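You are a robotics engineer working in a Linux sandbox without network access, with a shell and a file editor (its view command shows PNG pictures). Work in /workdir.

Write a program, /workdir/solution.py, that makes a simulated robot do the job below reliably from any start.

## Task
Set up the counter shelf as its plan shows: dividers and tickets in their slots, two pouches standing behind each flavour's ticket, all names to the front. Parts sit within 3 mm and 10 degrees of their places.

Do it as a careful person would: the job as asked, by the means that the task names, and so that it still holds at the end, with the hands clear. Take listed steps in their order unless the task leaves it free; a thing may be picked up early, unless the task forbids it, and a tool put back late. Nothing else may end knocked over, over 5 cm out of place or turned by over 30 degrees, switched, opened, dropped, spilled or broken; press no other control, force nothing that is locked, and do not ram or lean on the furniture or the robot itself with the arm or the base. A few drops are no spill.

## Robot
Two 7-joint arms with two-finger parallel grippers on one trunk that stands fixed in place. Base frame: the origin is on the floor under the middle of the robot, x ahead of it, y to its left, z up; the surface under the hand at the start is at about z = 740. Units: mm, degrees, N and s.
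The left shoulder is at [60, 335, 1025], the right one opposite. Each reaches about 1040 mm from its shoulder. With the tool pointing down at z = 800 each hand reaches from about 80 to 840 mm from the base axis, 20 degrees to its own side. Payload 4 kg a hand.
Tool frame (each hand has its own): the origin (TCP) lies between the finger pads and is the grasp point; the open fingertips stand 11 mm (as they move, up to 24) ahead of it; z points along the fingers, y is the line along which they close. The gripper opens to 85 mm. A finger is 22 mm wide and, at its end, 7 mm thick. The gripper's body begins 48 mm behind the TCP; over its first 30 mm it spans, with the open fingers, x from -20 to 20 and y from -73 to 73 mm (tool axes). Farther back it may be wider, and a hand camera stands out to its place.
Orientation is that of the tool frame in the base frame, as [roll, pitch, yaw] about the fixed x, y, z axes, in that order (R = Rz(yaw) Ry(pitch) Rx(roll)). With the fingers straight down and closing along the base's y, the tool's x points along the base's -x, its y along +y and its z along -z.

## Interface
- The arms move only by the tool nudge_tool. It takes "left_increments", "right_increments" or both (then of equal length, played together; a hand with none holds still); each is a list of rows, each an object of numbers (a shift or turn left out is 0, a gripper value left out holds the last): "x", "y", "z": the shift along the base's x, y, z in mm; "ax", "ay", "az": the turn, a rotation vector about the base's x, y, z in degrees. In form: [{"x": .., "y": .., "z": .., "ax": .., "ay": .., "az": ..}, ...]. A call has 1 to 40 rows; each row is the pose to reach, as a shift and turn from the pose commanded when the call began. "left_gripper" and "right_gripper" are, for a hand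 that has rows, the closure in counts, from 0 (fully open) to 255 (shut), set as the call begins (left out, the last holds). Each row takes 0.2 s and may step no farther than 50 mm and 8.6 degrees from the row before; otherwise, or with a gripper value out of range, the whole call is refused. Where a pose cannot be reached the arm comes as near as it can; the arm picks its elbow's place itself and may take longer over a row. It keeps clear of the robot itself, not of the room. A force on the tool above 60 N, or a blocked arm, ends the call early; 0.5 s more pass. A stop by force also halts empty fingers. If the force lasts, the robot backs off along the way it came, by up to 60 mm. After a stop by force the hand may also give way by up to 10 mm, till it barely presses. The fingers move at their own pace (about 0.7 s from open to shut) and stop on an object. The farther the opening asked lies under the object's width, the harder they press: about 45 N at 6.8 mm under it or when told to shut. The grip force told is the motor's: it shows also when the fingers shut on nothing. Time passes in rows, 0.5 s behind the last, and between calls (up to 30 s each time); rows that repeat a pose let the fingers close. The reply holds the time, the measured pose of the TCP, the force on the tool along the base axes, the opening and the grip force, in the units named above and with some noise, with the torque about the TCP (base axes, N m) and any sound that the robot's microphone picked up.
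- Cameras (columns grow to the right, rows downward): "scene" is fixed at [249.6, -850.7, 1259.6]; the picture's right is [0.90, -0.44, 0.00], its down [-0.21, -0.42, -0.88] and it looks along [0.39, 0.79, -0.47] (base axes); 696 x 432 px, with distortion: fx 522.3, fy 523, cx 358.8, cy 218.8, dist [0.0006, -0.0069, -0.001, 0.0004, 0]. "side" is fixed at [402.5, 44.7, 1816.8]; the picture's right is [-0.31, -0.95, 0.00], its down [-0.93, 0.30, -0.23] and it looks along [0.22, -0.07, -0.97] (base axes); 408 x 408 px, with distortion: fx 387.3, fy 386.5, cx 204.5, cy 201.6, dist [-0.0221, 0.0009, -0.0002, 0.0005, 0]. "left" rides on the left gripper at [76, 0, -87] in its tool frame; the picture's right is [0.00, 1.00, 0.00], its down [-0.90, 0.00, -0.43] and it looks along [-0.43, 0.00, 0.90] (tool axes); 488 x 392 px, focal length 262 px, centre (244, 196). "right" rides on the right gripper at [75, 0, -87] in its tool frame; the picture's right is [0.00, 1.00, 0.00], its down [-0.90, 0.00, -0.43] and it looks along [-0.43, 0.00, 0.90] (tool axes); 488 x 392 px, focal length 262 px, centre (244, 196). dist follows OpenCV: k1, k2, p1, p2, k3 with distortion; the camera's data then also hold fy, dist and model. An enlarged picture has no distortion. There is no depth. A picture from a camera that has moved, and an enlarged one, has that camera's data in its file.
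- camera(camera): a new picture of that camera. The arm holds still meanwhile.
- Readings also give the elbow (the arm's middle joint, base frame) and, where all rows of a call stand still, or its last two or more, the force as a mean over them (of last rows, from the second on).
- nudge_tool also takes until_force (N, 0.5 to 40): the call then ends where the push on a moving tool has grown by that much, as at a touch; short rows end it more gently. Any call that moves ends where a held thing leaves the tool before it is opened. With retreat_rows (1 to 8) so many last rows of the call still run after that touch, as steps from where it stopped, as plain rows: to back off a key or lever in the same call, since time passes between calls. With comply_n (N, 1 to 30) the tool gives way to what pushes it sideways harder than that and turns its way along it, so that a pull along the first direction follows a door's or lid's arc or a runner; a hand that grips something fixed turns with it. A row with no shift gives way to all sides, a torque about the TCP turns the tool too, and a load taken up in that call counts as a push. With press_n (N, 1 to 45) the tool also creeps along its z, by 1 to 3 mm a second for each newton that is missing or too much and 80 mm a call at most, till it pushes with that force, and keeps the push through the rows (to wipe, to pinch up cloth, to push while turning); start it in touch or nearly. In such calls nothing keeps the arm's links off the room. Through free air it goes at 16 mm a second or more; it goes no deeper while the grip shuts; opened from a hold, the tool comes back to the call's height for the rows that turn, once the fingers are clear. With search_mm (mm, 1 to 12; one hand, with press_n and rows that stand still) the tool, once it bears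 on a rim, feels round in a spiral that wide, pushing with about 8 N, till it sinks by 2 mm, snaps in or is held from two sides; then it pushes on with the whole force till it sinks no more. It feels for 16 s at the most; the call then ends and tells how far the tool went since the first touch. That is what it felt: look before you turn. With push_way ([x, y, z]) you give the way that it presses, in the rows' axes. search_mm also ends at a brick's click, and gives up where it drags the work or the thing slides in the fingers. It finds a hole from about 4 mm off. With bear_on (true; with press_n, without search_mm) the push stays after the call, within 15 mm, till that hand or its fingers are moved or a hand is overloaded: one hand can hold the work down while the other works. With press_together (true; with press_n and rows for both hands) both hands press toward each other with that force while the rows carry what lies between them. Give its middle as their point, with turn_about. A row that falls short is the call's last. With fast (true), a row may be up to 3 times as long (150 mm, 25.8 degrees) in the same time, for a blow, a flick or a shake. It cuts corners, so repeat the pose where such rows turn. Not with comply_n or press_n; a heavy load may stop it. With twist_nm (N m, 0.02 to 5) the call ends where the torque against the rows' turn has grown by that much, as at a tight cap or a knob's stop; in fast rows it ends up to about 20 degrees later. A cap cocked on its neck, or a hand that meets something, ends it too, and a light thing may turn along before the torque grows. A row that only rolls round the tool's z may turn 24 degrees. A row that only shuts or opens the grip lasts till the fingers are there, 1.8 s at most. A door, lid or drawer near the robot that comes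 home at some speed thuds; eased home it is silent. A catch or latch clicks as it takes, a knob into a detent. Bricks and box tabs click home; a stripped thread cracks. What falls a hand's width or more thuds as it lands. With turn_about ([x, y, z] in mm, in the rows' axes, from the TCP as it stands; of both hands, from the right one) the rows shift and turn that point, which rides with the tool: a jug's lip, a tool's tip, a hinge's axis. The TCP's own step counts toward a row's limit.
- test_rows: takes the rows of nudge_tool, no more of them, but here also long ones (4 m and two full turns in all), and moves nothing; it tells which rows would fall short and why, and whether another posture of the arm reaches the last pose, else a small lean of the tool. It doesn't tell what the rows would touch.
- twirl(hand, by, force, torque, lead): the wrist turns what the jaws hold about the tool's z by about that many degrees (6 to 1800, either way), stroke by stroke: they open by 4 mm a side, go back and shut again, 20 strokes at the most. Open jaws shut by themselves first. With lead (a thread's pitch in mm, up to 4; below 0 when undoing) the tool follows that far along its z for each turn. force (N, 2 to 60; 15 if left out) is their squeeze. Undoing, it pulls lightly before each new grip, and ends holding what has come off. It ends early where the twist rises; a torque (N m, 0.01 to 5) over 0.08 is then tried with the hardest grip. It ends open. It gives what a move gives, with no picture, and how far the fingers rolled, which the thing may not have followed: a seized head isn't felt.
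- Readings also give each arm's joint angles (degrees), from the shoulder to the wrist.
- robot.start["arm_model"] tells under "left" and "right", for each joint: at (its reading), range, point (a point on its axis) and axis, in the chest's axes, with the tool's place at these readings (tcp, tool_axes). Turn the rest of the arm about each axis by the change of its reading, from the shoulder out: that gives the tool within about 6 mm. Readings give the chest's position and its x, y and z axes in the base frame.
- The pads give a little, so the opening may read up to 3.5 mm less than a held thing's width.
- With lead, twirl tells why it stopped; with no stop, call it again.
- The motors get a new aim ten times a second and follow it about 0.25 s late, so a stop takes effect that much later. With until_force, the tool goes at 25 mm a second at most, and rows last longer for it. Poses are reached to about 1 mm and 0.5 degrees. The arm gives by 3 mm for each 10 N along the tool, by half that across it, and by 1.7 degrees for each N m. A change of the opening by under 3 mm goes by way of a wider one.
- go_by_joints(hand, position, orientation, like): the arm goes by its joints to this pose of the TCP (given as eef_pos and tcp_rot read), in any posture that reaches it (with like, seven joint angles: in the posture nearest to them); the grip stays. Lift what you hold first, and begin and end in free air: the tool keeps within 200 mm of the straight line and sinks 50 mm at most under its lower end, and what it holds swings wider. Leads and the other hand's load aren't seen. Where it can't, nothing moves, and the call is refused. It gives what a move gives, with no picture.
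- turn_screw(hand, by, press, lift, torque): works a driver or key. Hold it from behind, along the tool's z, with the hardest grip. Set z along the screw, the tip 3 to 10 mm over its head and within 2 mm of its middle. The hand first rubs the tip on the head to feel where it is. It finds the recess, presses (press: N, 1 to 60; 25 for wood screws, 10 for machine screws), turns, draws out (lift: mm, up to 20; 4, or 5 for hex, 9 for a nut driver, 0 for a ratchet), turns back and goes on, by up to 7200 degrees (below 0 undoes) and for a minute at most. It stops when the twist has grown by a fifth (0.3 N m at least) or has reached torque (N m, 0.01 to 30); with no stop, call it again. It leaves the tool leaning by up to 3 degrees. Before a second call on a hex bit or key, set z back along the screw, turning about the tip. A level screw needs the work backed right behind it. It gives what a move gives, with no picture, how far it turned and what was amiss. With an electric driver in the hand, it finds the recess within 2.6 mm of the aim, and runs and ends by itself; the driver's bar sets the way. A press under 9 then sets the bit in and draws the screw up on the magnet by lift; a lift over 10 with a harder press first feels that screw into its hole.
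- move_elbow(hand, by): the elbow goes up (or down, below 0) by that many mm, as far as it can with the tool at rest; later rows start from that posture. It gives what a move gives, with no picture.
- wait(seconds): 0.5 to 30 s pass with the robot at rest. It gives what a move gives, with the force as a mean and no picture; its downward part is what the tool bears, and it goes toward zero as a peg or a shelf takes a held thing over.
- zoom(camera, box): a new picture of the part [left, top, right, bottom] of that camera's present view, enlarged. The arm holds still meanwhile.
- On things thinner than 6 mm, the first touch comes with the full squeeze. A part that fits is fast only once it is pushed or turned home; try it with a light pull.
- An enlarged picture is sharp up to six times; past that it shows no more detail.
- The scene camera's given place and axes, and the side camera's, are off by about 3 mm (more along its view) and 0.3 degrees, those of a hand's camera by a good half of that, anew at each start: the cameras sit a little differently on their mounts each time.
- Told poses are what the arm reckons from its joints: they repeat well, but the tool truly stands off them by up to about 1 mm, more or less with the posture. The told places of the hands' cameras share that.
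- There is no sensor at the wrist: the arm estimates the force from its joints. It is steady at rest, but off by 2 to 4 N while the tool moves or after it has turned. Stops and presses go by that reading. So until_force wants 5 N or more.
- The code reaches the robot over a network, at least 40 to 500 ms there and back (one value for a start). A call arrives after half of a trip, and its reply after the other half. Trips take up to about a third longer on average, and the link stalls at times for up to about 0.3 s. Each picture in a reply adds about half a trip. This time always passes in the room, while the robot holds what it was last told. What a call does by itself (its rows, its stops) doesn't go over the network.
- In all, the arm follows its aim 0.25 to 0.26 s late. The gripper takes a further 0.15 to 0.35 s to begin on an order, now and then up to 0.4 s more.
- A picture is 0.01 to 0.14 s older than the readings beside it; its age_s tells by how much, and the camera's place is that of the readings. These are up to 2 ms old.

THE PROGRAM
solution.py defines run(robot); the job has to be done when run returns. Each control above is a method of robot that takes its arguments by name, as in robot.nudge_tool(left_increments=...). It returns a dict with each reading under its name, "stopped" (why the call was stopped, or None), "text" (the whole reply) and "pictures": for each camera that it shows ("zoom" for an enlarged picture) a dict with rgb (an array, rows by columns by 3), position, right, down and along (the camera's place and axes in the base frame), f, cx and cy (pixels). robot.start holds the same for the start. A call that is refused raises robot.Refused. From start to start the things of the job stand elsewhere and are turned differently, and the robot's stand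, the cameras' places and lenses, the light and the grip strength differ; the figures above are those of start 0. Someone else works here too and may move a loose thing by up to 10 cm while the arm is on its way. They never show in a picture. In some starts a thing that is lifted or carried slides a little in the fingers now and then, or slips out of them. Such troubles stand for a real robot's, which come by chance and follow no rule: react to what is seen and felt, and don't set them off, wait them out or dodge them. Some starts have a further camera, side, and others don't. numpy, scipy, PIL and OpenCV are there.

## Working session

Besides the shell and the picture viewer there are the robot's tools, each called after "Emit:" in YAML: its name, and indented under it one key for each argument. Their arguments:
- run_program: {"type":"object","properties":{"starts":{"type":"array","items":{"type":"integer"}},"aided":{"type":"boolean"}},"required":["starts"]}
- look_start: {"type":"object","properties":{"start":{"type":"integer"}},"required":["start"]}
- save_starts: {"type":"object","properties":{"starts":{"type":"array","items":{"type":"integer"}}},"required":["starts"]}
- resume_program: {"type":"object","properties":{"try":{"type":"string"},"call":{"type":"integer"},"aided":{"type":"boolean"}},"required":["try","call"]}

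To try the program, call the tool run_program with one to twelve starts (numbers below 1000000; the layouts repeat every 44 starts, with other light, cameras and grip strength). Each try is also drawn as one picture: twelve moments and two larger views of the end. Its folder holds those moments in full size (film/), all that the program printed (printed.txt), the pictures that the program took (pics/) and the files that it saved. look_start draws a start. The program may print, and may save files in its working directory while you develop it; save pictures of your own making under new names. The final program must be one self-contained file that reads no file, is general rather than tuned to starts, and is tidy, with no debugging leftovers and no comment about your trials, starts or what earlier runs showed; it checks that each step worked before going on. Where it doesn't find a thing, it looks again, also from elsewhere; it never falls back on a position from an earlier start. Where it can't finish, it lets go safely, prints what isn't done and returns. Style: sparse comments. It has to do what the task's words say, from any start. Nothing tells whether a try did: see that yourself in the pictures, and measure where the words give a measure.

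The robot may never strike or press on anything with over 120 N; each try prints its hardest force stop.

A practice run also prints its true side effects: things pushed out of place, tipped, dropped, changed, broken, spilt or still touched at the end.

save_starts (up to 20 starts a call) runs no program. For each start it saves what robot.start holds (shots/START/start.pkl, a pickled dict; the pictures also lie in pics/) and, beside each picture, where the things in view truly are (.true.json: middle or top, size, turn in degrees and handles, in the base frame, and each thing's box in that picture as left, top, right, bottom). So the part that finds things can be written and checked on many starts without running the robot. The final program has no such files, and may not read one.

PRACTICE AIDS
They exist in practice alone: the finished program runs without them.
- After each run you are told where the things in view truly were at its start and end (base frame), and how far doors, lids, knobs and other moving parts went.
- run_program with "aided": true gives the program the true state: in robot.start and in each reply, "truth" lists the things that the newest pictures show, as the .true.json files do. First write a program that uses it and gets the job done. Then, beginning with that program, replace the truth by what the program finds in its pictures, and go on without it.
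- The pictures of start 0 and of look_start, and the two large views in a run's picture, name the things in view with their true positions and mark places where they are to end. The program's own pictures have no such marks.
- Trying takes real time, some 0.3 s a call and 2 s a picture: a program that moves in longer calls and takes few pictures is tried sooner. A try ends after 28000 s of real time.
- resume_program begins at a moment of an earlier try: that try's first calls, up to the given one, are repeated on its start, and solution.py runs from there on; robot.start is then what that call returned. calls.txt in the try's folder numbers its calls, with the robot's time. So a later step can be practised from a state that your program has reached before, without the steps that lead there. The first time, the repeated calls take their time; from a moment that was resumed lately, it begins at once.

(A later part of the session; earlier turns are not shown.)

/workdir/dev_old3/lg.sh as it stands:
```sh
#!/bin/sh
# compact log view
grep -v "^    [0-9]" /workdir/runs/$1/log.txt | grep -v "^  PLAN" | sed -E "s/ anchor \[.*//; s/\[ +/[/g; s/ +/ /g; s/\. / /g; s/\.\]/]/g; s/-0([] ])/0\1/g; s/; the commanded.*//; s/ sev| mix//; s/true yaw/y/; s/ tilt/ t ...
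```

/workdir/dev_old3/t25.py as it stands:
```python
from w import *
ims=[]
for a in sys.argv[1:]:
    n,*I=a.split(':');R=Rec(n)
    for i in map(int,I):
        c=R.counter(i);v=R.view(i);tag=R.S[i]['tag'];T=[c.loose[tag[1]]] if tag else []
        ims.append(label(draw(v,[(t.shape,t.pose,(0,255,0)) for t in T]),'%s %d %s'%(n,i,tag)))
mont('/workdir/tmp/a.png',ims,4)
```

```bash
cd /workdir/dev; cat p6_job.py
```

```text
# ---------------------------------------------------------------- planning

STAND_OFF = shift(z=-60)
Carry = namedtuple('Carry', 'cost thing arm grasp target')


def first(options):
    return next(filter(None, options), None)


def sweep(tool, grasp):
    """The room that the hand takes as it comes in, shuts and lifts."""
    shut, opened = hand_boxes(grasp.width, 5), hand_boxes(grasp.opening, 5)
    return (shut.at(tool) + shut.at(shift(z=40) @ tool) + opened.at(tool)
            + opened.at(tool @ shift(z=-30)) + opened.at(tool @ STAND_OFF))


def clearance(tool, grasp, obstacles):
    return sweep(tool, grasp).gap(obstacles, 15)


def crowding(tool, grasp, obstacles):
    gap = clearance(tool, grasp, obstacles)
    return 3 / (gap + 0.5) if gap > 0.2 else np.inf


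def reach_cost(arm, tools):
    tools = np.array([tools, tools @ STAND_OFF, shift(z=60) @ tools])
    points = np.array([tools, tools @ shift(z=-WRIST_TO_TCP)])[..., None, :2, 3]
    apart = norm(points - arm.other.joints()[:, :2], axis=-1).min((0, -1))
    return np.where(apart > 150, arm.strain(tools), np.inf).max(0)


class Planner:
    def __init__(self, rig, counter):
        self.rig, self.counter = rig, counter
        self.failures = []

    def costs(self, grasps, poses, obstacles):
        """The cost of holding a thing at each of some like poses (rows) by each arm and grasp."""
        tools = np.array(poses)[:, None] @ np.array([grasp.tool for grasp in grasps])
        costs = np.stack([reach_cost(arm, tools) for arm in self.rig.arms], 1)
        for k, grasp in enumerate(grasps):
            if np.isfinite(costs[..., k]).any():
                costs[..., k] += grasp.cost / 2 + crowding(tools[0, k], grasp, obstacles)
        for arm, tool in self.failures:
            unlike = (norm(tools[..., :3, 3] - tool[:3, 3], axis=-1) / 40
                      + norm(tools[..., :3, :3] - tool[:3, :3], axis=(-2, -1)) * 2)
            costs[:, self.rig.arms.index(arm)] += 2 * np.exp(-unlike ** 2)
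        return costs.reshape(len(poses), -1)

    def rests(self, thing):
        """Groups of like poses to put a thing down in: on the free table, and in the rack's slots."""
        counter, shape = self.counter, thing.shape
        boxes = sum((lost.shape.boxes.at(pose) for lost in counter.missing() for pose in lost.former),
                    counter.boxes(thing))
        room = Boxes.spanning((-60, 60, -60, 60, 0, 110))
        spots = [counter.front @ shift(x, y) for x in (-260, -170, -80, 80, 170, 260) for y in (118, 178)]
        spots = [spot for spot in spots if room.at(spot).gap(boxes) > 0]
        groups = [[shape.resting(spot @ turn('z', yaw) @ footing @ shift(*-shape.middle))
                   for spot in spots for yaw in range(0, 360, 20)] for footing in shape.footings]
        if counter.rack.pose is not None:
            slots = [counter.rack.pose @ slot for slot in shape.slots]
            slots = [slot for slot in slots if not counter.in_the_way(shape.boxes.at(slot).grown(4), thing)]
            groups += [[shape.resting(slot @ turn('z', yaw) @ edge @ shift(*-shape.middle), slot[2, 3])
                        for slot in slots for yaw in (0, 180)] for edge in Plate.ON_EDGE]
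        return [group for group in groups if group]

    def carry(self, thing, goal):
        """The first carry on the easiest way to the goal, or to a rest if there is no goal."""
        shape, obstacles = thing.shape, self.counter.obstacles(thing)
        holder = next((arm for arm in self.rig.arms if arm.load is thing), None)
        grasps = shape.grasps + ([holder.grasp] if holder else [])
        options = list(itertools.product(self.rig.arms, grasps))
        if holder:
            start = np.where([arm is holder and grasp is holder.grasp for arm, grasp in options], 0, np.inf)
        else:
            start = self.costs(grasps, [thing.pose], obstacles)[0]
        ends = [] if goal is None else [goal @ twin for twin in shape.twins]
        tables = [self.costs(grasps, [end], obstacles) for end in ends]
        targets, checked = list(ends), set()
        if not np.isfinite(start).any():
            return None
        if not ends or (start + np.vstack(tables)).min() > 5:
            for group in self.rests(thing):
                targets += group
                tables.append(self.costs(grasps, group, self.counter.table) + 1.5)
        costs = np.vstack(tables or [np.full(len(options), np.inf)])
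        while chain := cheapest_chain(start, costs, len(ends) or len(targets)):
            total, holds = chain
            unchecked = {hold for hold in holds if hold[0] >= len(ends)} - checked
            if not unchecked:
                row, column = holds[0]
                return Carry(total, thing, *options[column], targets[row])
            for row, column in unchecked:
                grasp = options[column][1]
                tool = targets[row] @ grasp.tool
                costs[row, column] += 3 * (crowding(tool, grasp, obstacles)
                                           - crowding(tool, grasp, self.counter.table))
            checked |= unchecked
        return None

    def blockers(self, thing):
        """The fewest neighbours that have to go before the thing can be grasped."""
        counter, grasps = self.counter, thing.shape.grasps
        fixed = sum((fixture.boxes() for fixture in counter.known() if fixture.shape.hollow), counter.table)
        costs = self.costs(grasps, [thing.pose], fixed + counter.card.boxes()).reshape(2, -1).min(0)
        return min((counter.in_the_way(sweep(thing.pose @ grasps[k].tool, grasps[k]).grown(0.3), thing)
                    for k in np.argsort(costs) if np.isfinite(costs[k])), key=len, default=[])

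    def route(self, arm, target, by_joints):
        """The poses above the hand and above its target between which it passes clear of everything."""
        obstacles, body = self.counter.obstacles(arm.load), hand_boxes(round(arm.width))
        if arm.load:
            body += arm.load.shape.boxes.at(inv(arm.grasp.tool))

        def gap(poses):
            return min(body.at(pose).gap(obstacles, 40) for pose in poses)

        def can_rise(low, high):
            return gap(arm.glide([low, high], 20)) > min(gap([low]) - 1, 3)

        for height in (920, 950, 990, 1030) if by_joints else (0, 860, 900, 940, 980, 1030):
            up, over = arm.raised(arm.aim, height), arm.raised(target, height)
            if by_joints:
                clear = gap(arm.swing_path(up, over)) > 35
            else:
                clear = gap(arm.glide([up, up, over], 20, 5)) > 18
            if (clear and can_rise(arm.aim, up) and can_rise(target, over)
                    and (by_joints or arm.can_follow([up, over, target]))):
                return up, over
        return None


def cheapest_chain(start, costs, ends):
    """The cost and the holds (pose, option) of the best run of carries to one of the first rows."""
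    to_go = [np.where(np.arange(len(costs)) < ends, 0, np.inf)]
    for _ in range(2):
        to_go.append(np.minimum(to_go[-1], (costs + (costs + to_go[-1][:, None]).min(0)).min(1)))
    total, holds, row = (start + costs + to_go[-1][:, None]).min(), [], None
    if not np.isfinite(total):
        return None
    while row is None or row >= ends:
        totals = (start if row is None else costs[row]) + costs + to_go.pop()[:, None]
        onto, column = np.unravel_index(totals.argmin(), totals.shape)
        holds += [(onto, column)] + ([] if row is None else [(row, column)])
        row = onto
    return total, holds


# ---------------------------------------------------------------- the job

# Vantages: how far to the hand's own side, how far back and how high; of the table, then of the frame.
LOOKOUT, OVERHEAD = (400, 200, 450), (240, 420, 430)
ABOVE_FRAME, BEFORE_FRAME = (200, -60, 270), (220, -300, 300)
MOST_CARRIES = 80


class Job:
    def __init__(self, robot):
        self.rig = Rig(robot)
        self.arms = self.rig.arms
        self.counter = Counter()
        self.planner = Planner(self.rig, self.counter)
        self.carries = 0

    def travel(self, arm, target):
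        """Takes the hand over the target; if it is empty, best by the joints, which keeps the elbow in."""
        arm.correct()
        for by_joints in (False, True) if arm.load else (True, False):
            route = self.planner.route(arm, target, by_joints)
            if route and not by_joints:
                return arm.go(*route, mm=28)
            if route:
                if not near(arm.aim, route[0], 5, 1):
                    arm.follow(route[:1])
                if arm.swing(route[1]):
                    return None
        raise Setback(f'no way for the {arm.name} hand')

    def watch(self, arm, axes, vantage, x, y):
        """Takes an empty hand to a vantage, with its camera on a point."""
        across, deep, high = vantage
        pose = arm.camera.facing(*apply(axes, [(-across * arm.side, deep, high), (x, y, 20)]))
        if not near(arm.aim, pose, 15, 3):
            try:
                self.travel(arm, pose)
            except Setback:
                arm.follow([arm.raised(arm.aim, 1030)], mm=12, until_force=15)
                arm.swing(arm.raised(pose, 1030))
        if arm.opening < FULLY_OPEN:
            arm.set_opening(FULLY_OPEN)

    def park(self):
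        for arm in self.arms:
            self.watch(arm, self.counter.front, LOOKOUT, 0, 380)

    def get_bearings(self):
        counter, views = self.counter, []
        for arm in self.arms:
            arm.camera.calibrate()
        for eye, ahead in (((400, 380, 1200), 620), ((450, 280, 1250), 750), ((420, 450, 1150), 550)):
            for arm in self.arms:
                arm.swing(arm.camera.facing(np.multiply(eye, (1, arm.side, 1)), (ahead, 0, TABLE_Z)))
            views += [arm.camera.balanced_look() for arm in self.arms]
            if counter.find_table(views):
                counter.read_plan(views)
                counter.find([counter.frame], counter.evidences(views))
                if counter.frame.pose is not None:
                    return
        raise Setback("the table, the plan or the frame wasn't found")

    def frame_has_moved(self, views):
        counter, frame = self.counter, self.counter.frame
        pose = counter.sight(frame, views).pose
        moved = frame.shape.distance(pose, frame.pose) > 7
        if moved:
            counter.move_frame(pose)
        return moved

    def measure_frame(self):
        counter = self.counter
        for arm in self.arms:
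            self.watch(arm, counter.frame.pose, ABOVE_FRAME, -120 * arm.side, 0)
        fit = counter.fit_shelf([arm.camera.look() for arm in self.arms], SLIDING, 6)
        if fit.support > 0.4:
            counter.move_frame(fit.pose)

    def tile(self, axes, x, y, half_x=170, half_y=140):
        region = apply(axes, CUBE * (half_x, half_y, 45) + (x, y, 45))
        return [self.counter.anchor(arm, arm.camera.look(region)) for arm in self.arms]

    def shelf_tiles(self):
        frame = self.counter.frame.pose
        return (self.tile(frame, -90, 0, 110, 80) + self.tile(frame, 90, 0, 110, 80)
                + self.tile(frame, 0, -140, 160, 70))

    def survey(self):
        """Looks closely at the shelf, then over the whole table for as long as something is missing."""
        counter = self.counter
        self.measure_frame()
        views = self.shelf_tiles()
        for arm in self.arms:
            self.watch(arm, counter.frame.pose, BEFORE_FRAME, 0, -90)
        views += self.shelf_tiles()
        counter.take_stock(views, 4)
        for vantage in (LOOKOUT, OVERHEAD):
            if counter.missing():
                for x in (-325, 325, 0):
                    for arm in self.arms:
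                        self.watch(arm, counter.front, vantage, x, 380)
                    views += self.tile(counter.front, x, 400) + self.tile(counter.front, x, 130)
                counter.take_stock(views, 4, searching=True)
        self.park()

    def glance(self):
        """Tells whether the frame and the things yet to be placed are still where they were."""
        counter = self.counter
        views, missing = [arm.camera.look() for arm in self.arms], counter.missing()
        if self.frame_has_moved(views):
            return False
        watched = counter.fixtures[1:] + counter.unplaced()
        evidences = counter.evidences(list(map(counter.anchor, self.arms, views)),
                                      [thing for thing in counter.known() if thing not in watched])
        counter.confirm(watched, evidences, 10)
        return counter.missing() == missing

    def due(self, patient=True):
        """The empty places whose turn it is; without patience, also those of later steps."""
        empty = self.counter.empty_places()
        return [place for place in empty if type(place.shape) is type(empty[0].shape) or not patient]

    def carry_away(self, thing):
        """A carry that takes a thing to its place if that is due, or else to a rest."""
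        goals = [place.pose for place in self.due()
                 if place.shape is thing.shape and not self.counter.in_the_way(place.boxes(), thing)]
        goals.sort(key=lambda goal: thing.shape.distance(goal, thing.pose) > 20)
        return first(self.planner.carry(thing, goal) for goal in goals + [None])

    def make_room(self, thing):
        thing.hemmed_in = True
        return first(self.planner.carry(blocker, None) for blocker in self.planner.blockers(thing))

    def fill(self, place):
        carries = (self.planner.carry(thing, place.pose)
                   for thing in self.counter.unplaced() if thing.shape is place.shape)
        return min(filter(None, carries), key=lambda carry: carry.cost, default=None)

    def next_carry(self, patient):
        counter = self.counter
        unplaced = counter.unplaced()
        urgent = ([thing for thing in counter.in_frame() if thing in unplaced]
                  + [thing for thing in unplaced if thing.hemmed_in])
        places = [place for place in self.due(patient) if not counter.in_the_way(place.boxes())]
        wanted = [thing for thing in unplaced if any(thing.shape is place.shape for place in places)]
        return (first(map(self.carry_away, urgent)) or first(map(self.make_room, urgent))
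                or first(map(self.fill, places)) or first(map(self.make_room, wanted)))

    def set_down(self, arm):
        thing = arm.load
        spots = sum(self.planner.rests(thing)[:1], [])
        spot = min(spots, key=lambda spot: norm(spot[:3, 3] - arm.pose[:3, 3]))
        target = thing.shape.resting(shift(*apply(spot, thing.shape.middle) - thing.middle()) @ thing.pose)
        return Carry(0, thing, arm, arm.grasp, target)

    def approach(self, arm, thing, grasp):
        planned, stand_off = thing.pose, thing.pose @ grasp.tool @ STAND_OFF
        arm.set_opening(grasp.opening)
        self.travel(arm, stand_off)
        arm.go(stand_off, mm=25)
        self.counter.look_at(thing, arm)
        thing.pose = min((thing.pose @ twin for twin in thing.shape.twins), key=lambda pose: norm(pose - planned))
        if (not near(planned, thing.pose, 12, 15)
                or clearance(thing.pose @ grasp.tool, grasp, self.counter.obstacles(thing)) < -1):
            raise Setback(f'the {thing.name} needs another grasp')

    def pick(self, arm, thing, grasp):
        tool, arm.grasp = thing.pose @ grasp.tool, grasp
        arm.go(tool @ shift(z=-35), mm=15)
        if grasp.shallow:
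            arm.go(tool @ shift(z=-5), mm=6, until_force=12)
            if arm.follow([shift(z=-3) @ tool], mm=1, until_force=6):
                arm.go(shift(z=1) @ arm.aim)
        else:
            arm.go(tool, mm=6, until_force=12)
        arm.set_opening(grasp.width - 7)
        if not arm.holding or arm.width > grasp.width + 6:
            raise Setback(f'no hold on the {thing.name}')
        x, _, z = apply(inv(tool), arm.pose[:3, 3])
        arm.load, arm.grasp = thing, grasp._replace(tool=grasp.tool @ shift(x, 0, z))
        arm.go(shift(z=25) @ tool, mm=6, until_force=15)

    def check_load(self, arm, target):
        if not arm.holding:
            raise Setback(f'the {arm.load.name} has slipped out')
        self.counter.look_at_load(arm)
        if clearance(shift(z=3) @ target @ arm.grasp.tool, arm.grasp, self.counter.obstacles(arm.load)) < -2:
            raise Setback(f'the {arm.load.name} sits wrongly in the fingers')

    def put(self, arm, target):
        thing, shape = arm.load, arm.load.shape

        def above(height, aside=(0, 0)):
            return shift(*aside, height) @ target @ arm.grasp.tool

        self.travel(arm, above(65))
        self.check_load(arm, target)
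        arm.go(arm.raised(above(65), arm.aim[2, 3]), above(65), mm=15)
        for aside in ((0, 0), (0, 0), (-1.5, 1), (1.5, -1), (-1.5, -1), (1.5, 1)):
            arm.go(above(20), mm=6, until_force=10)
            self.check_load(arm, target)
            arm.go(above(19, aside), mm=3)
            arm.follow([above(-shape.seating_depth, aside)], mm=3, until_force=shape.seating_force)
            self.check_load(arm, target)
            if shape.lowest(thing.pose) < shape.lowest(target) + 4.5:
                break
        else:
            raise Setback(f"the {thing.name} doesn't go in")
        self.let_go(arm)
        thing.pose = self.counter.settled(shape, thing.pose)
        self.counter.look_at(thing, arm)

    def let_go(self, arm):
        arm.set_opening(max(arm.grasp.opening, arm.width + 4 * arm.holding))
        arm.load = arm.grasp = None
        arm.follow([arm.aim @ STAND_OFF], mm=12)

    def attempt(self, carry):
        """Makes a carry and tells whether it worked; if not, the hand draws back with what it still holds."""
        _, thing, arm, grasp, target = carry
        tool = thing.pose @ grasp.tool
        try:
            if not arm.load:
                self.approach(arm, thing, grasp)
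                if thing.fills(Thing('goal', thing.shape, target)):
                    return True
                thing.touch_ups += near(thing.pose, target, 10, 20)
                self.pick(arm, thing, grasp)
            thing.hemmed_in, thing.searches, thing.refuted = False, 0, []
            tool = target @ arm.grasp.tool
            self.put(arm, target)
            return True
        except Setback as setback:
            print(setback)
        if arm.load:
            arm.follow([arm.raised(arm.aim, 900)], mm=12)
            thing.pose = arm.pose @ inv(arm.grasp.tool)
            if not arm.holding:
                arm.load = arm.grasp = None
                thing.forget()
                return False
        elif arm.grasp:
            self.let_go(arm)
            thing.forget(refuted=True)
        self.planner.failures.append((arm, tool))
        return False

    def unload(self, arm):
        """Puts down what a hand still holds after a setback, if need be right where it is."""
        for _ in range(3):
            if arm.load and (carry := self.planner.carry(arm.load, None) or self.set_down(arm)):
                self.attempt(carry)
        if arm.load:
            arm.load.forget()
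            arm.follow([placed(arm.aim, (*arm.aim[:2, 3], TABLE_Z))], mm=5, until_force=7)
            self.let_go(arm)

    def carry_on(self, patient):
        """Makes carries for as long as all goes as planned."""
        while self.carries < MOST_CARRIES and (carry := self.next_carry(patient)):
            self.carries += 1
            worked = self.attempt(carry)
            self.unload(carry.arm)
            self.park()
            if not (self.glance() and worked):
                return

    def work(self):
        idle = 0
        self.survey()
        while self.counter.empty_places() and idle < 3:
            carries = self.carries
            self.carry_on(patient=idle < 2)
            idle = 0 if self.carries > carries else idle + 1
            for thing in self.counter.unplaced() if idle else ():
                thing.forget()
            self.survey()

    def run(self):
        try:
            self.get_bearings()
            self.work()
        except Setback as setback:
            print(f'stopped: {setback}')
        if self.counter.frame.pose is None:
            print('not done: the whole shelf')
        else:
            for place in self.counter.empty_places():
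                print(f'not done: {place.name}')


def run(robot):
    Job(robot).run()
```

```bash
cd /workdir/dev; cat d_log.py d_drop.py mk.sh mkdrop.py lg.sh odd.py ed.py; ls /workdir /workdir/*/ | head -80
```

```text
# ---- development only
import pickle, time, traceback, builtins, re
_log=open('log.txt','w'); _shots=[]; _S={'truth':{}, 'tag':'', 'job':None,'frame':None,'t0':time.time(),'n':0,'limit':4200,'most':14,'surveys':0}
np.set_printoptions(precision=1,suppress=True,linewidth=200)
def log(*a):
    s=' '.join(map(str,a));lead=len(s)-len(s.lstrip())
    if 'Traceback' not in s:
        for x,y in ((r'\[ +','['),(r' +',' '),(r'\.([ \]])',r'\1'),(r' \]',']'),(r'-0([ \]])',r'0\1'),(' sev| mix|\'',''),('; the commanded.*',''),('the force on the tool changed by as much as was asked','FORCE'),(r'stopped in (row \d+) \(\w+ hand\)',r'\1')): s=re.sub(x,y,s)
    builtins.print(' '*lead+s.strip(),file=_log,flush=True)
def print(*a):
    if 'Traceback' in str(a[0]): builtins.print(a[0][-600:])
    _S['n']+=1;log('PRINT',*a)
def _call(self,control,_o=Rig.call,**kw):
    try: _o(self,control,**kw)
    except Setback as e: log('REFUSED',control,e); raise
    r=self.reading; h=kw.get('hand') or ('left' if 'left_increments' in kw else 'right')
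    extra=[l for l in r['text'].split('\n') if not l.startswith(('left_','right_','chest','clock'))and 'joints allow' not in l]
    log('   ',r['clock'],h[0],control[0],{k:v for k,v in kw.items() if k in('until_force','press_n',h+'_gripper')} or '',np.array(r[h+'_eef_pos']),'q',np.round(r[h+'_joint angles']).astype(int),'E',round(r[h+'_elbow'][0]),round(r[h+'_elbow'][1]),'F',np.round(r[h+'_force']),'w',r[h+'_gripper_width'],r[h+'_gripper_force'],*extra)
Rig.call=_call
class _Robot:
    def __init__(s,r): s.r=r
    def __getattr__(s,n):
        f=getattr(s.r,n)
        if n=='test_rows':
            def g(**k):
                r=f(**k)
                if 'every row is in reach' not in r['text']: log('    TEST',r['text'][:300].replace('\n',' | '))
                return r
            return g
        if n not in('camera','zoom'): return f
        def g(**k):
            r=f(**k); _S['last']=r; return r
        return g
def _look(self,points=None,_o=Camera.look):
    v=_o(self,points); r=_S['last']; p=dict(list(r['pictures'].values())[0]); arms=self.arm.rig.arms
    p['png']=cv2.imencode('.jpg',p.pop('rgb'),[cv2.IMWRITE_JPEG_QUALITY,97,cv2.IMWRITE_JPEG_SAMPLING_FACTOR,cv2.IMWRITE_JPEG_SAMPLING_FACTOR_444])[1]
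    c=_S['job'].counter
    p.update(cam=self.arm.name,tag=_S['tag'],truth=r.get('truth'),pose=v.pose.copy(),gain=self.gain,boxes=(v.robot.poses,v.robot.halves),
        T={a.name:a.pose for a in arms},w={a.name:a.width for a in arms},hold={a.name:(c.loose.index(a.load),tuple(a.grasp)) for a in arms if a.load},
        known=[(t.name,t.pose) for t in c.fixtures+c.loose],former=[t.former for t in c.fixtures+c.loose],clock=self.arm.rig.reading['clock'],card=c.card.pose,front=c.front,table=c.table and (c.table.poses,c.table.halves),
        reading={k:x for k,x in self.arm.rig.reading.items() if k.startswith(('left_','right_'))})
    for t in p['truth'] or ():
        if 'frame' in t['name']: _S['frame']=tpose(t)
    v.truth=p['truth']; v.index=len(_shots); _shots.append(p); return v
Camera.look=_look
def _anchor(self,arm,v,*a,_o=Counter.anchor):
    _o(self,arm,v,*a);_shots[v.index]['anchored']=v.pose.copy();return v
Counter.anchor=_anchor
def tname(t): return t['name'].replace('small ','').replace('row ','').replace('counter shelf ','')
def tpose(t):
    c=shift(*t['centre'])@turn('z',t['yaw']);c[2,3]=740
    return c
def _up(pose): return '' if pose[2,2]>.9999 else 'up %s'%(pose[2,:3]*100).round()
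def _err(c,thing,pose,n=2):
    T={tuple(t['centre']):t for p in _shots[-n:] for t in p['truth'] or () if tname(t)==thing.name}.values()
    if pose is None: return 'LOST '+' '.join('%s y%d t%d'%(apply(inv(_S['frame']),t['centre']).round(),t['yaw'],t['tilt']) for t in T)
    m=apply(inv(c.frame.pose)@pose,thing.shape.middle);s='%s %s'%(m,_up(pose))
    if not T or _S['frame'] is None: return s
    t=min(T,key=lambda t:norm(apply(inv(_S['frame']),t['centre'])-m))
    return s+' ERR %s y%d t%d/%.0f'%(m-apply(inv(_S['frame']),t['centre']),t['yaw'],t['tilt'],angle(pose[:3,2],UP))
_J={}
def _judge(self,*a,_o=Counter.judge):
    s=_o(self,*a);_J[id(s.pose)]=_J[a[0]]=s;return s
Counter.judge=_judge
def _sight(self,thing,views,_o=Counter.sight):
    s=_o(self,thing,views);_J[thing]=s;return s
Counter.sight=_sight
def _merit(t):
    s=_J.get(id(t.pose)) or _J.get(t)
    return 'e%.2f c%.2f a%.2f o%.1f'%s[1:] if s else ''
def _look_at(self,thing,arm,_o=Counter.look_at):
    _S['tag']=('at',self.loose.index(thing),arm.name);_J.clear();i=len(_shots)
    try: return _o(self,thing,arm)
    finally: _S['tag']='';log(' AT',i,_err(self,thing,thing.pose),_merit(thing))
Counter.look_at=_look_at
def _look_load(self,arm,_o=Counter.look_at_load):
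    _S['tag']=('load',self.loose.index(arm.load),arm.name);g=arm.grasp.tool;i=len(_shots);r=_o(self,arm);_S['tag']=''
    log('  LOAD',i,_err(self,arm.load,arm.load.pose),'change',step_between(np.eye(4),inv(arm.grasp.tool)@g),'anchor',step_between(inv(arm.error)@arm.pose,arm.pose)[:3]);return r
Counter.look_at_load=_look_load
def _changes(name):
    o=getattr(Counter,name)
    def f(self,things,ev,*a,**k):
        before=[t.pose for t in things];t0=time.process_time();_J.clear();r=o(self,things,ev,*a,**k)
        for b,t in zip(before,things):
            if b is not t.pose and self.frame.pose is not None: log(' '*(1+(_S['surveys']<2 and name=='find'))+name.upper(),'%d+%d'%(ev[0].view.index,len(ev)),t.name,_err(self,t,t.pose,len(ev)),_merit(t))
        return r
    setattr(Counter,name,f)
_changes('find');_changes('confirm')
def _survey(self,*a,_o=Job.survey):
    _S['surveys']+=1;i=len(_shots);t0=time.process_time();f=self.counter.frame;b=f.pose;_o(self,*a)
    log('SURVEY %d-%d'%(i,len(_shots)),'t%.0f cpu %.0f'%(self.rig.reading['clock'],time.process_time()-t0),'frame moved %.1f'%f.shape.distance(b,f.pose),'missing',[t.name for t in self.counter.missing()])
Job.survey=_survey
def _moved(self,v,_o=Job.frame_has_moved):
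    f=self.counter.frame;b=f.pose;r=_o(self,v);log('FRAME' if r else '  FRAME','%.1f'%f.shape.distance(b,_J[f].pose));return r
Job.frame_has_moved=_moved
def _attempt(self,c,_o=Job.attempt):
    if time.time()-_S['t0']>_S['limit'] or _S['n']>_S['most']: raise KeyboardInterrupt
    log('CARRY',c.thing.name,c.arm.name[0],'w%.0f'%c.grasp.width,(c.grasp.tool[:3,2]*100).round(),'to',apply(inv(self.counter.frame.pose)@c.target,c.thing.shape.middle).round(),_up(c.target),'$%.1f'%c.cost); return _o(self,c)
Job.attempt=_attempt
def _carry(self,thing,goal,*a,_o=Planner.carry):
    t=time.process_time(); c=_o(self,thing,goal,*a)
    log('  PLAN' if c else ' NOPLAN',thing.name,goal is not None,c and ('%.1f'%c.cost,c.arm.name),'%.1fs'%(time.process_time()-t)); return c
Planner.carry=_carry
def _verdict(robot):
    T={}
    for cam in ('left','right','scene'):
        for t in robot.camera(camera=cam).get('truth') or (): T[t['name'],tuple(np.round(np.array(t['centre'])))]=t
    if not T: return
    F=[tpose(t) for t in T.values() if 'frame' in t['name']][0];c=Counter();out=[];worst=0
    for name,pose in c.layout():
        m=apply(pose,c.shapes[name].middle);L=[t for t in T.values() if tname(t)==name]
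        if not L: out.append(name+' unseen');continue
        t=min(L,key=lambda t:norm(apply(inv(F),t['centre'])-m));e=apply(inv(F),t['centre'])-m
        y=(t['yaw']-np.degrees(np.arctan2(F[1,0],F[0,0]))+90)%(180 if name=='divider' else 360)-90
        log('  FINAL',name,e,round(y),t['tilt']);worst=max(worst,norm(e))
        if norm(e)>2.8 or abs(y)>7 or min(t['tilt'],180-t['tilt'] if name=='divider' else 999)>7: out.append(name)
    s='VERDICT worst %.1f %s'%(worst,'%d bad: %s'%(len(out),out[0]) if out else 'OK');builtins.print(s);log(s)
def run(robot):
    try:
        _S['job']=job=Job(_Robot(robot)); job.run()
    except KeyboardInterrupt: log('ABORT')
    except Exception: print(traceback.format_exc())
    pickle.dump((robot.start,_shots),open('shots.pkl','wb')); _verdict(robot)
    log('real',round(time.time()-_S['t0']),'cpu',round(time.process_time()),'robot',round(job.rig.reading['clock']),'pics',len(_shots),'carries',job.carries,'prints',_S['n'],'surveys',_S['surveys'])

_S['limit']=520;_S['most']=30;_S['drops']=0
_MODES={(464, 282, 1068): 'plates'}
_rng=np.random.default_rng(int(time.time()*1000)%100000)
def _go(self,*poses,_o=Arm.go,**k):
    mode=next((m for p,m in _MODES.items() if norm(np.subtract(p,self.rig.robot.start['left_eef_pos']))<2),None)
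    if k.get('mm')==28 and self.load and mode==('pouches' if 'pouch' in self.load.name else 'plates') and _S['drops']<6 and not getattr(self.load,'dropped',0) and _rng.random()<.75:
        path=self.glide([self.aim,*poses,poses[-1]],28);i=int(_rng.integers(max(1,len(path)-1)));_S['drops']+=1;self.load.dropped=1
        if i: _o(self,*path[:i],mm=40)
        w=self.opening;self.rig.call('nudge_tool',**self.rows((path+path[-1:]*3)[i:i+4]),**{self.name+'_gripper':int(max(0,(FULLY_OPEN-self.width-8)/.336))})
        self.aim=self.pose;self.set_opening(w);raise Setback('TESTDROP from %s'%apply(inv(_S['job'].counter.frame.pose),self.pose[:3,3]).round())
    return _o(self,*poses,**k)
Arm.go=_go
#!/bin/sh
cd /workdir/dev && python3 build.py ../solution.py p1_geom.py p2_shapes.py p3_vision.py p4_arm.py p5_counter.py p6_job.py "$@" && wc -l ../solution.py
# mkdrop.py limit plates:0,1 pouches:2,3  -> d_drop.py
import sys,pickle
modes={}
for a in sys.argv[2:]:
    k,L=a.split(':')
    for n in L.split(','): modes[tuple(round(float(x)) for x in pickle.load(open(f'/workdir/shots/{n}/start.pkl','rb'))['left_eef_pos'])]=k
open('/workdir/dev/d_drop.py','w').write('''
_S['limit']=%s;_S['most']=30;_S['drops']=0
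_MODES=%r
_rng=np.random.default_rng(int(time.time()*1000)%%100000)
def _go(self,*poses,_o=Arm.go,**k):
    mode=next((m for p,m in _MODES.items() if norm(np.subtract(p,self.rig.robot.start['left_eef_pos']))<2),None)
    if k.get('mm')==28 and self.load and mode==('pouches' if 'pouch' in self.load.name else 'plates') and _S['drops']<6 and not getattr(self.load,'dropped',0) and _rng.random()<.75:
        path=self.glide([self.aim,*poses,poses[-1]],28);i=int(_rng.integers(max(1,len(path)-1)));_S['drops']+=1;self.load.dropped=1
        if i: _o(self,*path[:i],mm=40)
        w=self.opening;self.rig.call('nudge_tool',**self.rows((path+path[-1:]*3)[i:i+4]),**{self.name+'_gripper':int(max(0,(FULLY_OPEN-self.width-8)/.336))})
        self.aim=self.pose;self.set_opening(w);raise Setback('TESTDROP from %%s'%%apply(inv(_S['job'].counter.frame.pose),self.pose[:3,3]).round())
    return _o(self,*poses,**k)
Arm.go=_go
'''%(sys.argv[1],modes))
#!/bin/sh
# compact log view: lg.sh run [most indent]
grep -Ev "^ {$((${2:-1}+1)),}" /workdir/runs/$1/log.txt | cut -c1-170
# non-routine lines of logs
import sys,re
for n in sys.argv[1:]:
    L=[l.rstrip() for l in open(f'/workdir/runs/{n}/log.txt') if not l.startswith('  ') and not (l.startswith(' CONFIRM') and 'LOST' not in l)];print('==',n);keep=set()
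    for i,l in enumerate(L):
        if not l.startswith(('CARRY',' AT','real')) and i:
            keep.add(i)
            if l.startswith('PRINT'):
                k=i-1
                while L[k].startswith(' AT'): keep.add(k);k-=1
                if L[k].startswith('CARRY'): keep.add(k)
    prev=None
    for i in sorted(keep):
        l=re.sub(r' [0-9.]+s$','',L[i]);l=re.sub(r' cpu \d+| a0\.\d+| missing \[\]','',l).replace('frame moved','fm')
        if l!=prev and not (l.startswith(' NOPLAN') and 'True' in l): print(l[:150])
        prev=l if 'True' not in l else prev
def sub(f,a,b,n=1):
    s=open('/workdir/dev/'+f).read()
    assert s.count(a)>=1 and (n==0 or s.count(a)==n),(f,a,s.count(a))
    open('/workdir/dev/'+f,'w').write(s.replace(a,b))
def cut(f,a,b,new):
    """replace from the start of a up to the start of b (None: the end)"""
    s=open('/workdir/dev/'+f).read()
    assert s.count(a)==1,(f,a,s.count(a))
    i=s.index(a); j=len(s) if b is None else s.index(b,i+1)
    open('/workdir/dev/'+f,'w').write(s[:i]+new+s[j:])
/workdir:
dev
dev_old1
dev_old2
dev_old3
dev_old4
pics
runs
shots
solution.py
start0
tmp

/workdir/dev/:
base0.py
build.py
colours.txt
d_drop.py
d_log.py
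d_only.py
d_room.py
d_survey.py
d_true.py
e1.py
e2.py
ed.py
fake.py
fing.py
fing2.py
fing3.py
lg.sh
lib.py
mk.sh
mkdrop.py
odd.py
p1_geom.py
p2_shapes.py
p3_vision.py
p4_arm.py
p5_counter.py
p6_job.py
t1.py
t10.py
t11.py
t12.py
t13.py
t14.py
t15.py
t16.py
t17.py
t18.py
t19.py
t2.py
t20.py
t21.py
t22.py
t23.py
t24.py
t25.py
t26.py
t27.py
t28.py
t29.py
t3.py
t30.py
t31.py
t32.py
t33.py
t34.py
t35.py
t36.py
t37.py
t38.py
t39.py
t4.py
t40.py
t41.py
t42.py
t43.py
t44.py
```

```bash
cd /workdir/dev; ls /workdir/runs | tail -20; for r in /workdir/runs/013*; do echo == $r; ./lg.sh $(basename $r) 2 | head -70; done
```

```text
011_start0
011_start1
011_start2
011_start3
011_start4
011_start5
011_start6
011_start7
011_start8
011_start9
012_start0
012_start1
012_start2
012_start3
012_start4
012_start5
012_start6
012_start8
013_start1
013_start6
== /workdir/runs/013_start1
  FIND 2+2 frame [0 0 37.2] ERR [0 0 0.2] y-90 t0/0 e0.67 c0.73 a0.58 o0.0
  FIND 6+24 rack [-0.7 -154.7 10.5] e0.39 c0.35 a3.68 o0.0
  FIND 6+24 tray [-326.9 -71.3 7.5] e0.66 c0.37 a1.75 o0.0
  FIND 6+24 tray [322.9 -72.3 7.5] e0.64 c0.41 a1.38 o0.0
  FIND 6+24 divider [-37.5 -152.9 28.5] ERR [-1.5 -0.9 2.5] y-90 t0/0 e0.66 c0.66 a2.89 o0.0
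  FIND 6+24 divider [1.5 -152.6 28.5] ERR [1.5 -0.6 2.5] y-90 t0/0 e0.67 c0.54 a2.59 o0.0
  FIND 6+24 divider [37.7 -152.6 28.5] ERR [1.7 -0.6 2.5] y-90 t0/0 e0.64 c0.51 a2.53 o0.0
  FIND 6+24 aloo ticket [117.2 -176.2 28.5] ERR [2.2 -0.2 2.5] y-90 t0/0 e0.79 c0.39 a1.28 o0.0
  FIND 6+24 ratlami ticket [-114.7 -177.4 28.5] ERR [0.3 -1.4 2.5] y-90 t0/0 e0.78 c0.59 a1.41 o0.0
  FIND 6+24 gathiya ticket [116.7 -128.1 28.5] ERR [1.7 -0.1 2.5] y-90 t0/0 e0.79 c0.53 a1.73 o0.0
  FIND 6+24 pudina ticket [-114.9 -128.9 28.5] ERR [0.1 -0.9 2.5] y-90 t0/0 e0.76 c0.24 a1.78 o0.0
  FIND 6+24 aloo pouch [-381.4 -120.8 14.7] up [-1 -99 -14] ERR [0.6 -1.8 -0.3] y-86 t98/98 e0.82 c0.68 a1.51 o0.2
  FIND 6+24 ratlami pouch [-275.8 -1.5 58.7] ERR [-1.8 -1.5 1.7] y-100 t0/0 e0.71 c0.48 a1.15 o0.1
  FIND 6+24 gathiya pouch [-271.2 -120.4 14.5] up [0 99 -15] ERR [-0.2 -1.4 0.5] y87 t100/98 e0.82 c0.83 a1.82 o0.2
  FIND 6+24 pudina pouch [368.2 -125.3 16.2] up [0 -99 -14] ERR [3.2 0.7 1.2] y-92 t97/98 e0.72 c0.43 a1.16 o0.1
  FIND 6+24 aloo pouch [380.4 -8.3 58.7] ERR [2.4 0.7 2.7] y-87 t0/0 e0.66 c0.49 a0.59 o0.1
  FIND 6+24 ratlami pouch [270.7 -116.3 13.9] up [4 99 -14] ERR [2.7 0.7 -1.1] y80 t98/98 e0.77 c0.82 a1.39 o0.4
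  FIND 6+24 gathiya pouch [278.5 0.6 58.7] ERR [1.5 0.6 2.7] y77 t0/0 e0.65 c0.80 a1.11 o0.1
  FIND 6+24 pudina pouch [-353 -1.4 58.7] ERR [-1 -1.4 2.7] y-9 t0/0 e0.62 c0.35 a0.83 o0.1
SURVEY 4-30 t81 cpu 112 frame moved 2.7 missing []
  PLAN divider True (0.7, right) 0.3s
  PLAN divider True (0.7, left) 0.3s
  PLAN divider True (0.7, left) 0.3s
CARRY divider r w3 [0 0 -100] to [-90 9 32] $0.7
 AT 30 [-34.3 -152 28.5] ERR [1.7 0 2.5] y-90 t0/0 e0.77 c0.84 a0.33 o0.0
  LOAD 32 [-90.8 8.9 136.6] ERR [0.2 -0.1 1.6] y-90 t0/0 change [-0.3 0.4 0.4 0 0 0.2] anchor [0.6 0.9 -0.5]
  LOAD 34 [-88.9 9.9 48.5] ERR [1.1 0.9 -1.5] y-90 t0/0 change [1.5 0.2 3.4 0 0 0.1] anchor [0 -0.1 -0.6]
  LOAD 36 [-89.6 9.3 30.6] ERR [1.4 1.3 -1.4] y-90 t0/0 change [0.1 0 0.2 0 0.1 0.1] anchor [-0.3 -0.4 -0.2]
 AT 38 [-90.4 9.3 34.5] ERR [0.6 1.3 2.5] y-90 t0/0 e0.60 c-0.04 a0.28 o0.0
  FRAME 2.9
  PLAN divider True (0.6, right) 0.3s
  PLAN divider True (0.6, right) 0.3s
CARRY divider r w3 [0 0 -100] to [0 9 32] $0.6
 AT 42 [1.8 -152 28.5] ERR [1.8 0 2.5] y-90 t0/0 e0.80 c0.84 a0.34 o0.0
  LOAD 44 [-0.7 9.2 136.8] ERR [0.3 0.2 1.8] y-90 t0/0 change [-0.1 0.3 0.3 0 0 0.1] anchor [0.5 0.9 -0.4]
  LOAD 46 [0.1 7.1 53.8] ERR [0.1 -1.9 3.8] y-90 t0/0 change [-2.4 0.2 -1.5 0 -0.1 0.2] anchor [0.7 1.2 -0.2]
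  LOAD 48 [0.7 10.3 30.6] ERR [0.7 0.3 -1.4] y-90 t0/1 change [3.7 0.1 5.6 0 -0.6 0.1] anchor [-0.2 0.3 0.3]
 AT 50 [0.3 10.7 34.5] ERR [0.3 0.7 2.5] y-90 t0/0 e0.64 c0.06 a0.32 o0.0
  FRAME 3.1
  PLAN divider True (0.5, right) 0.4s
CARRY divider r w3 [0 0 -100] to [0 9 32] $0.5
 AT 54 [0.2 10.7 34.5] ERR [0.2 0.7 2.5] y-90 t0/0 e0.62 c0.07 a0.32 o0.0
  LOAD 56 [-0.4 8.5 133.9] ERR [-0.4 -0.5 -0.1] y-90 t0/0 change [-1 0.3 2.3 -0.1 -0.3 0.4] anchor [0.5 1 -0.3]
  LOAD 58 [0.2 9.3 52.2] ERR [0.2 -0.7 0.2] y-90 t0/0 change [-0.1 0.3 0 0 0 0.1] anchor [0.7 1.2 -0.1]
  LOAD 60 [-0.8 8.8 31.9] ERR [-0.8 -1.2 -0.1] y-90 t0/0 change [0.1 0.1 0 0 0 0] anchor [-0.2 2.1 -0.7]
 AT 62 [0 10.3 34.5] ERR [0 0.3 2.5] y-89 t0/0 e0.63 c0.05 a0.32 o0.0
  FRAME 2.4
  PLAN divider True (0.6, right) 0.3s
CARRY divider r w3 [0 0 -100] to [90 9 32] $0.6
 AT 66 [38.3 -151.9 28.5] ERR [1.3 0.1 2.5] y-90 t0/0 e0.77 c0.82 a0.35 o0.0
  LOAD 68 [89.3 9.6 136.7] ERR [-0.7 0.6 1.7] y-91 t0/0 change [-0.2 0.3 0.1 0 -0.1 0.1] anchor [0.6 1.2 -0.4]
  LOAD 70 [89 8.5 51.6] ERR [-1 0.5 1.6] y-90 t0/0 change [-0.1 0.3 0 0 0 0.1] anchor [0.5 2.5 -1]
  LOAD 72 [88.9 6.7 36.1] ERR [-1.1 -2.3 4.1] y-90 t1/1 change [-3 0.1 -2.8 0 0.5 0.1] anchor [0.7 2.8 -1]
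 AT 74 [90 7.2 34.5] ERR [0 -1.8 2.5] y-90 t0/0 e0.88 c0.13 a0.34 o0.0
  FRAME 3.1
  PLAN divider True (0.5, right) 0.4s
ABORT
  FINAL divider [-1 -1 0] 0 0
  FINAL divider [0 1 0] 1 0
  FINAL divider [0 0 0] 0 0
  FINAL aloo ticket [251 -120 -6] 0 0
  FINAL ratlami ticket [-69 -120 -6] 0 0
  FINAL gathiya ticket [71 -72 -6] 0 0
  FINAL pudina ticket [-249 -72 -6] 0 0
  FINAL aloo pouch [-247 -147.7 -51.2] 4 98
  FINAL ratlami pouch [-229 -28.7 -9.2] -10 0
  FINAL gathiya pouch [232 -28.7 -10.2] 167 0
  FINAL pudina pouch [230 -154.7 -51.2] -2 97
  FINAL aloo pouch [-247 -99.2 -51.2] 4 98
  FINAL ratlami pouch [-229 19.8 -9.2] -10 0
== /workdir/runs/013_start6
  FIND 2+2 frame [0 0 37.3] ERR [0 0 0.3] y-90 t0/0 e0.57 c0.74 a0.58 o0.0
  FIND 6+24 tray [-325.9 -71.6 7.5] e0.75 c0.45 a1.35 o0.0
  FIND 6+24 tray [325.6 -63.1 7.5] e0.70 c0.45 a1.65 o0.0
  FIND 6+24 aloo pouch [-381.7 -122.2 18.3] up [0 -99 -14] ERR [-0.7 -3.2 3.3] y-86 t98/98 e0.76 c0.68 a1.13 o0.1
  FIND 6+24 ratlami pouch [272.9 -110.6 19.2] up [0 99 -14] ERR [-1.1 -0.6 4.2] y82 t98/98 e0.66 c0.86 a1.67 o0.1
  FIND 6+24 gathiya pouch [279.6 8.8 58.7] ERR [0.6 0.8 2.7] y79 t0/0 e0.63 c0.85 a1.17 o0.1
  FIND 6+24 pudina pouch [-378.1 -6.4 61.9] up [0 -3 100] ERR [-2.1 -6.4 5.9] y96 t0/2 e0.69 c0.63 a0.50 o0.2
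  FIND 6+24 aloo pouch [377.8 2.4 58.7] ERR [-2.2 0.4 2.7] y-85 t0/0 e0.74 c0.55 a0.72 o0.1
  FIND 6+24 ratlami pouch [-275.7 -1.9 58.7] ERR [-1.7 -1.9 1.7] y-100 t0/0 e0.59 c0.50 a0.71 o0.1
  FIND 6+24 gathiya pouch [-271.1 -120 14.2] up [1 99 -15] ERR [-0.1 -1 0.2] y87 t100/99 e0.71 c0.85 a1.56 o0.3
  FIND 6+24 pudina pouch [370.2 -114.3 16.2] up [0 -99 -14] ERR [0.2 0.7 1.2] y-90 t97/98 e0.61 c0.25 a1.50 o0.1
  FIND 6+24 divider [34.7 -156.5 4] up [0 -100 0] ERR [-15.3 1.5 -22] y-90 t0/90 e0.55 c0.68 a3.19 o0.1
  FIND 6+24 divider [74.4 -156.3 4] up [0 100 0] ERR [24.4 1.7 -22] y-90 t0/90 e0.47 c0.42 a3.84 o0.1
  FIND 6+24 divider [-20.4 -158.4 25.9] up [1 7 100] ERR [1.6 -0.4 -0.1] y-90 t0/4 e0.76 c0.76 a2.78 o0.3
  FIND 6+24 aloo ticket [130.1 -181.2 26.3] up [-1 3 100] ERR [1.1 0.8 0.3] y-90 t0/2 e0.74 c0.37 a1.35 o0.3
  FIND 6+24 ratlami ticket [-100.9 -182.4 26.3] ERR [0.1 -0.4 0.3] y-90 t0/1 e0.75 c0.55 a1.26 o0.3
  FIND 6+24 gathiya ticket [129.9 -133.5 26.5] up [-1 2 100] ERR [0.9 0.5 0.5] y-90 t0/1 e0.77 c0.48 a1.85 o0.3
  FIND 6+24 pudina ticket [-101.2 -133.9 20.5] ERR [-0.2 0.1 -5.5] y-90 t0/0 e0.63 c0.38 a1.74 o0.2
  FIND 6+36 rack [13.6 -157.6 10.5] e0.44 c0.35 a4.16 o0.0
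 CONFIRM 6+36 divider [31.4 -155.2 12] up [0 -100 0] ERR [17.4 2.8 -14] y-90 t0/90 e0.50 c0.71 a3.84 o0.2
 CONFIRM 6+36 pudina ticket [-101.3 -134.1 28.5] ERR [-0.3 -0.1 2.5] y-90 t0/0 e0.63 c0.22 a2.03 o0.0
 CONFIRM 6+36 pudina pouch [-377.9 -3.5 58.7] ERR [-1.9 -3.5 2.7] y96 t0/0 e0.55 c0.50 a0.83 o0.1
SURVEY 4-42 t180 cpu 262 frame moved 3.0 missing []
 NOPLAN divider True None 0.9s
 NOPLAN divider True None 0.3s
  PLAN divider True (0.7, left) 0.3s
CARRY divider l w3 [0 0 -100] to [-90 9 32] $0.7
 AT 42 [-23.2 -159.6 28.5] ERR [-1.2 -1.6 2.5] y-90 t0/0 e0.87 c0.87 a0.36 o0.1
  LOAD 44 [-88.7 8.1 138.4] ERR [-1.7 -2.9 3.4] y-90 t0/0 change [-2.6 0.2 -2.7 0.1 0.2 0] anchor [1.8 -0.9 -1.2]
PRINT left hand: row 3: FORCE
  PLAN divider False (2.2, left) 0.6s
ABORT
  FINAL divider [2 3 105] 0 4
  FINAL divider [-88 3 105] 0 4
  FINAL divider [-40 -167 -6] 0 0
  FINAL aloo ticket [264 -126 -6] 0 0
  FINAL ratlami ticket [-56 -126 -6] 0 0
  FINAL gathiya ticket [84 -78 -6] 0 0
  FINAL pudina ticket [-236 -78 -6] 0 0
  FINAL aloo pouch [-246 -147.7 -51.2] 4 98
  FINAL ratlami pouch [-229 -28.7 -9.2] -10 0
  FINAL gathiya pouch [234 -20.7 -10.2] 169 0
  FINAL pudina pouch [235 -143.7 -51.2] 0 97
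  FINAL aloo pouch [-246 -99.2 -51.2] 4 98
  FINAL ratlami pouch [-229 19.8 -9.2] -10 0
  FINAL gathiya pouch [234 27.8 -10.2] 169 0
  FINAL pudina pouch [235 -95.2 -51.2] 0 97
VERDICT worst 292.6 15 bad: divider
real 536 cpu 272 robot 206 pics 46 carries 1 prints 1 surveys 1
```

```bash
cd /workdir/runs; grep -h "FIND.* rack" 01[0-3]*/log.txt | cut -c1-90; grep -B3 -A3 "PRINT left hand" 013_start6/log.txt | cut -c1-200; cat ../dev/t45.py ../dev/w.py ../dev/t25.py
```

```text
  FIND 8+24 rack [-0.6 -150.9 8] e0.48 c0.38 a3.61 o0.0
  FIND 8+24 rack [0.4 -152.8 8] e0.49 c0.38 a3.63 o0.0
  FIND 8+24 rack [0.4 -150.9 8] e0.45 c0.35 a3.66 o0.0
  FIND 8+24 rack [16.2 -163.6 8] e0.44 c0.34 a3.54 o0.0
  FIND 8+24 rack [0.4 -151.3 8] e0.50 c0.35 a3.64 o0.0
  FIND 8+24 rack [0.1 -150.7 8] e0.46 c0.39 a3.68 o0.0
  FIND 8+24 rack [14.9 -156.3 8] e0.49 c0.33 a3.32 o0.0
  FIND 8+24 rack [0 -153 8] e0.48 c0.34 a3.81 o0.0
  FIND 6+24 rack [-0.7 -154.7 10.5] e0.39 c0.35 a3.68 o0.0
  FIND 6+36 rack [13.6 -157.6 10.5] e0.44 c0.35 a4.16 o0.0
  LOAD 44 [-88.7 8.1 138.4] ERR [-1.7 -2.9 3.4] y-90 t0/0 change [-2.6 0.2 -2.7 0.1 0.2 0] anchor [1.8 -0.9 -1.2]
    203.1 l n [657.6 167.9 858.1] q [16 51 2 61 -1 68 -14] E 377 244 F [-1 1 1] w 2.8 32.8
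    204.5 l n {until_force: 10} [658.5 167.6 856.3] q [16 51 2 62 -1 67 -14] E 377 244 F [0 -1 -2] w 2.8 33.2 row 3: FORCE
PRINT left hand: row 3: FORCE
    206.2 l n [657.8 168.3 901.6] q [16 49 2 58 -2 74 -14] E 367 249 F [2 -1 -4] w 2.8 31.9
  PLAN divider False (2.2, left) 0.6s
ABORT
# survey replay: RUN:first:last ; glance replay: RUN:i
from w import *
for a in sys.argv[1:]:
    n,*I=a.split(':');R=Rec(n);I=list(map(int,I));i=I[0];c=R.counter(i);t0=time.time()
    before={t:t.pose for t in c.fixtures+c.loose};print('==',a,'missing',[t.name for t in c.missing()])
    def av(k): a=FArm(R,k);return c.anchor(a,a.look())
    if len(I)==2:
        V=[av(k) for k in range(*I) if R.S[k]['f']>263];c.take_stock(V,4,True);m=I[1]-i
    else:
        watched=c.fixtures[1:]+c.unplaced();m=2
        ev=c.evidences([av(i),av(i+1)],[t for t in c.known() if t not in watched]);c.confirm(watched,ev,10)
    for t,b in before.items():
        if t.pose is not b: print('  ',t.name,'LOST' if t.pose is None else (apply(inv(c.frame.pose),t.middle()).round(),t.pose[2,:3],R.err(i,t,n=m)[0]))
    print('  missing',[t.name for t in c.missing()],round(time.time()-t0))
"""replay helpers for runs recorded with the full job"""
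from v import *
import lib
class Rec:
    def __init__(s,name): s.name=name;s.start,s.S=load(name)
    def view(s,i):
        p=dict(s.S[i]);p['rgb']=cv2.imdecode(p['png'],1);g=p['gain'] if np.ndim(p['gain']) else next(q['gain'] for q in s.S if q['cam']==p['cam'] and np.ndim(q['gain']))
        v=View(p,p['pose'].copy(),g,Boxes(*p['boxes']));v.p=p;v.index=i;return v
    def aview(s,i):
        v=s.view(i);v.pose=s.S[i].get('anchored',v.pose);return v
    def counter(s,i):
        p=s.S[i];c=C;c.card.pose=p['card'];c.front=p['front'];c.table=Boxes(*p['table'])
        for t,(n,pose) in zip(c.fixtures+c.loose,p['known']): t.pose=pose
        for t,f in zip(c.fixtures+c.loose,p.get('former',())): t.former=f
        return c
    def arms(s,i):
        a,b=FArm(s,i),FArm(s,i+1);a.other,b.other=b,a;return a
    def true(s,i,name,n=2):
        return [t for p in s.S[i:i+n] for t in p['truth'] or () if tname(t)==name]
    def frame(s):
        return next(tpose(t) for p in s.S for t in p['truth'] if 'frame' in t['name'])
    def err(s,i,thing,pose=None,n=2):
        pose=thing.pose if pose is None else pose
        m=apply(inv(C.frame.pose)@pose,thing.shape.middle);F=s.frame()
        T=s.true(i,thing.name,n)
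        if not T: return np.full(3,np.nan),None
        t=min(T,key=lambda t:norm(apply(inv(F),t['centre'])-m));return m-apply(inv(F),t['centre']),t
    def tagged(s,kind):
        L=[i for i,p in enumerate(s.S) if p['tag'] and p['tag'][0]==kind and p['cam']==p['tag'][2]]
        return L
class FArm:
    def __init__(s,R,i):
        p=R.S[i];s.R,s.i,s.name=R,i,p['cam'];s.pose=p['T'][s.name];s.width=p['w'][s.name];s.camera=s;s.load=None;s.error=np.eye(4)
        if s.name in p['hold']: k,g=p['hold'][s.name];s.load=C.loose[k];s.grasp=Grasp(*g)
        r=p['reading'];s.error=s.pose@inv(shift(*r[s.name+'_eef_pos'])@turn('xyz',r[s.name+'_tcp_rot']))
    def look(s,pts=None): s.v=s.R.view(s.i);return s.v
    def correct(s,e): s.pose=e@inv(s.error)@s.pose;s.error=e
PAL=(np.array([[np.exp(l+(2*r+y)/3),np.exp(l+(y-r)/3),np.exp(l-(r+2*y)/3)] for l,r,y,*_ in COLOURS.values()])-12)
def label(im,s): cv2.putText(im,s,(4,16),0,.5,(0,255,255),1,cv2.LINE_AA);return im
from w import *
ims=[]
for a in sys.argv[1:]:
    n,*I=a.split(':');R=Rec(n)
    for i in map(int,I):
        tag=R.S[i]['tag'];k=next(k for k in range(i,len(R.S)) if R.S[k]['tag']!=tag or k>i+1) if tag else i
        c=R.counter(k);v=R.aview(i);T=[c.loose[tag[1]]] if tag else c.known()
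        ims.append(label(draw(v,[(t.shape,t.pose,(0,255,0)) for t in T if t.pose is not None]),'%s %d %s'%(n,i,tag)))
mont('/workdir/tmp/a.png',ims,4)
```

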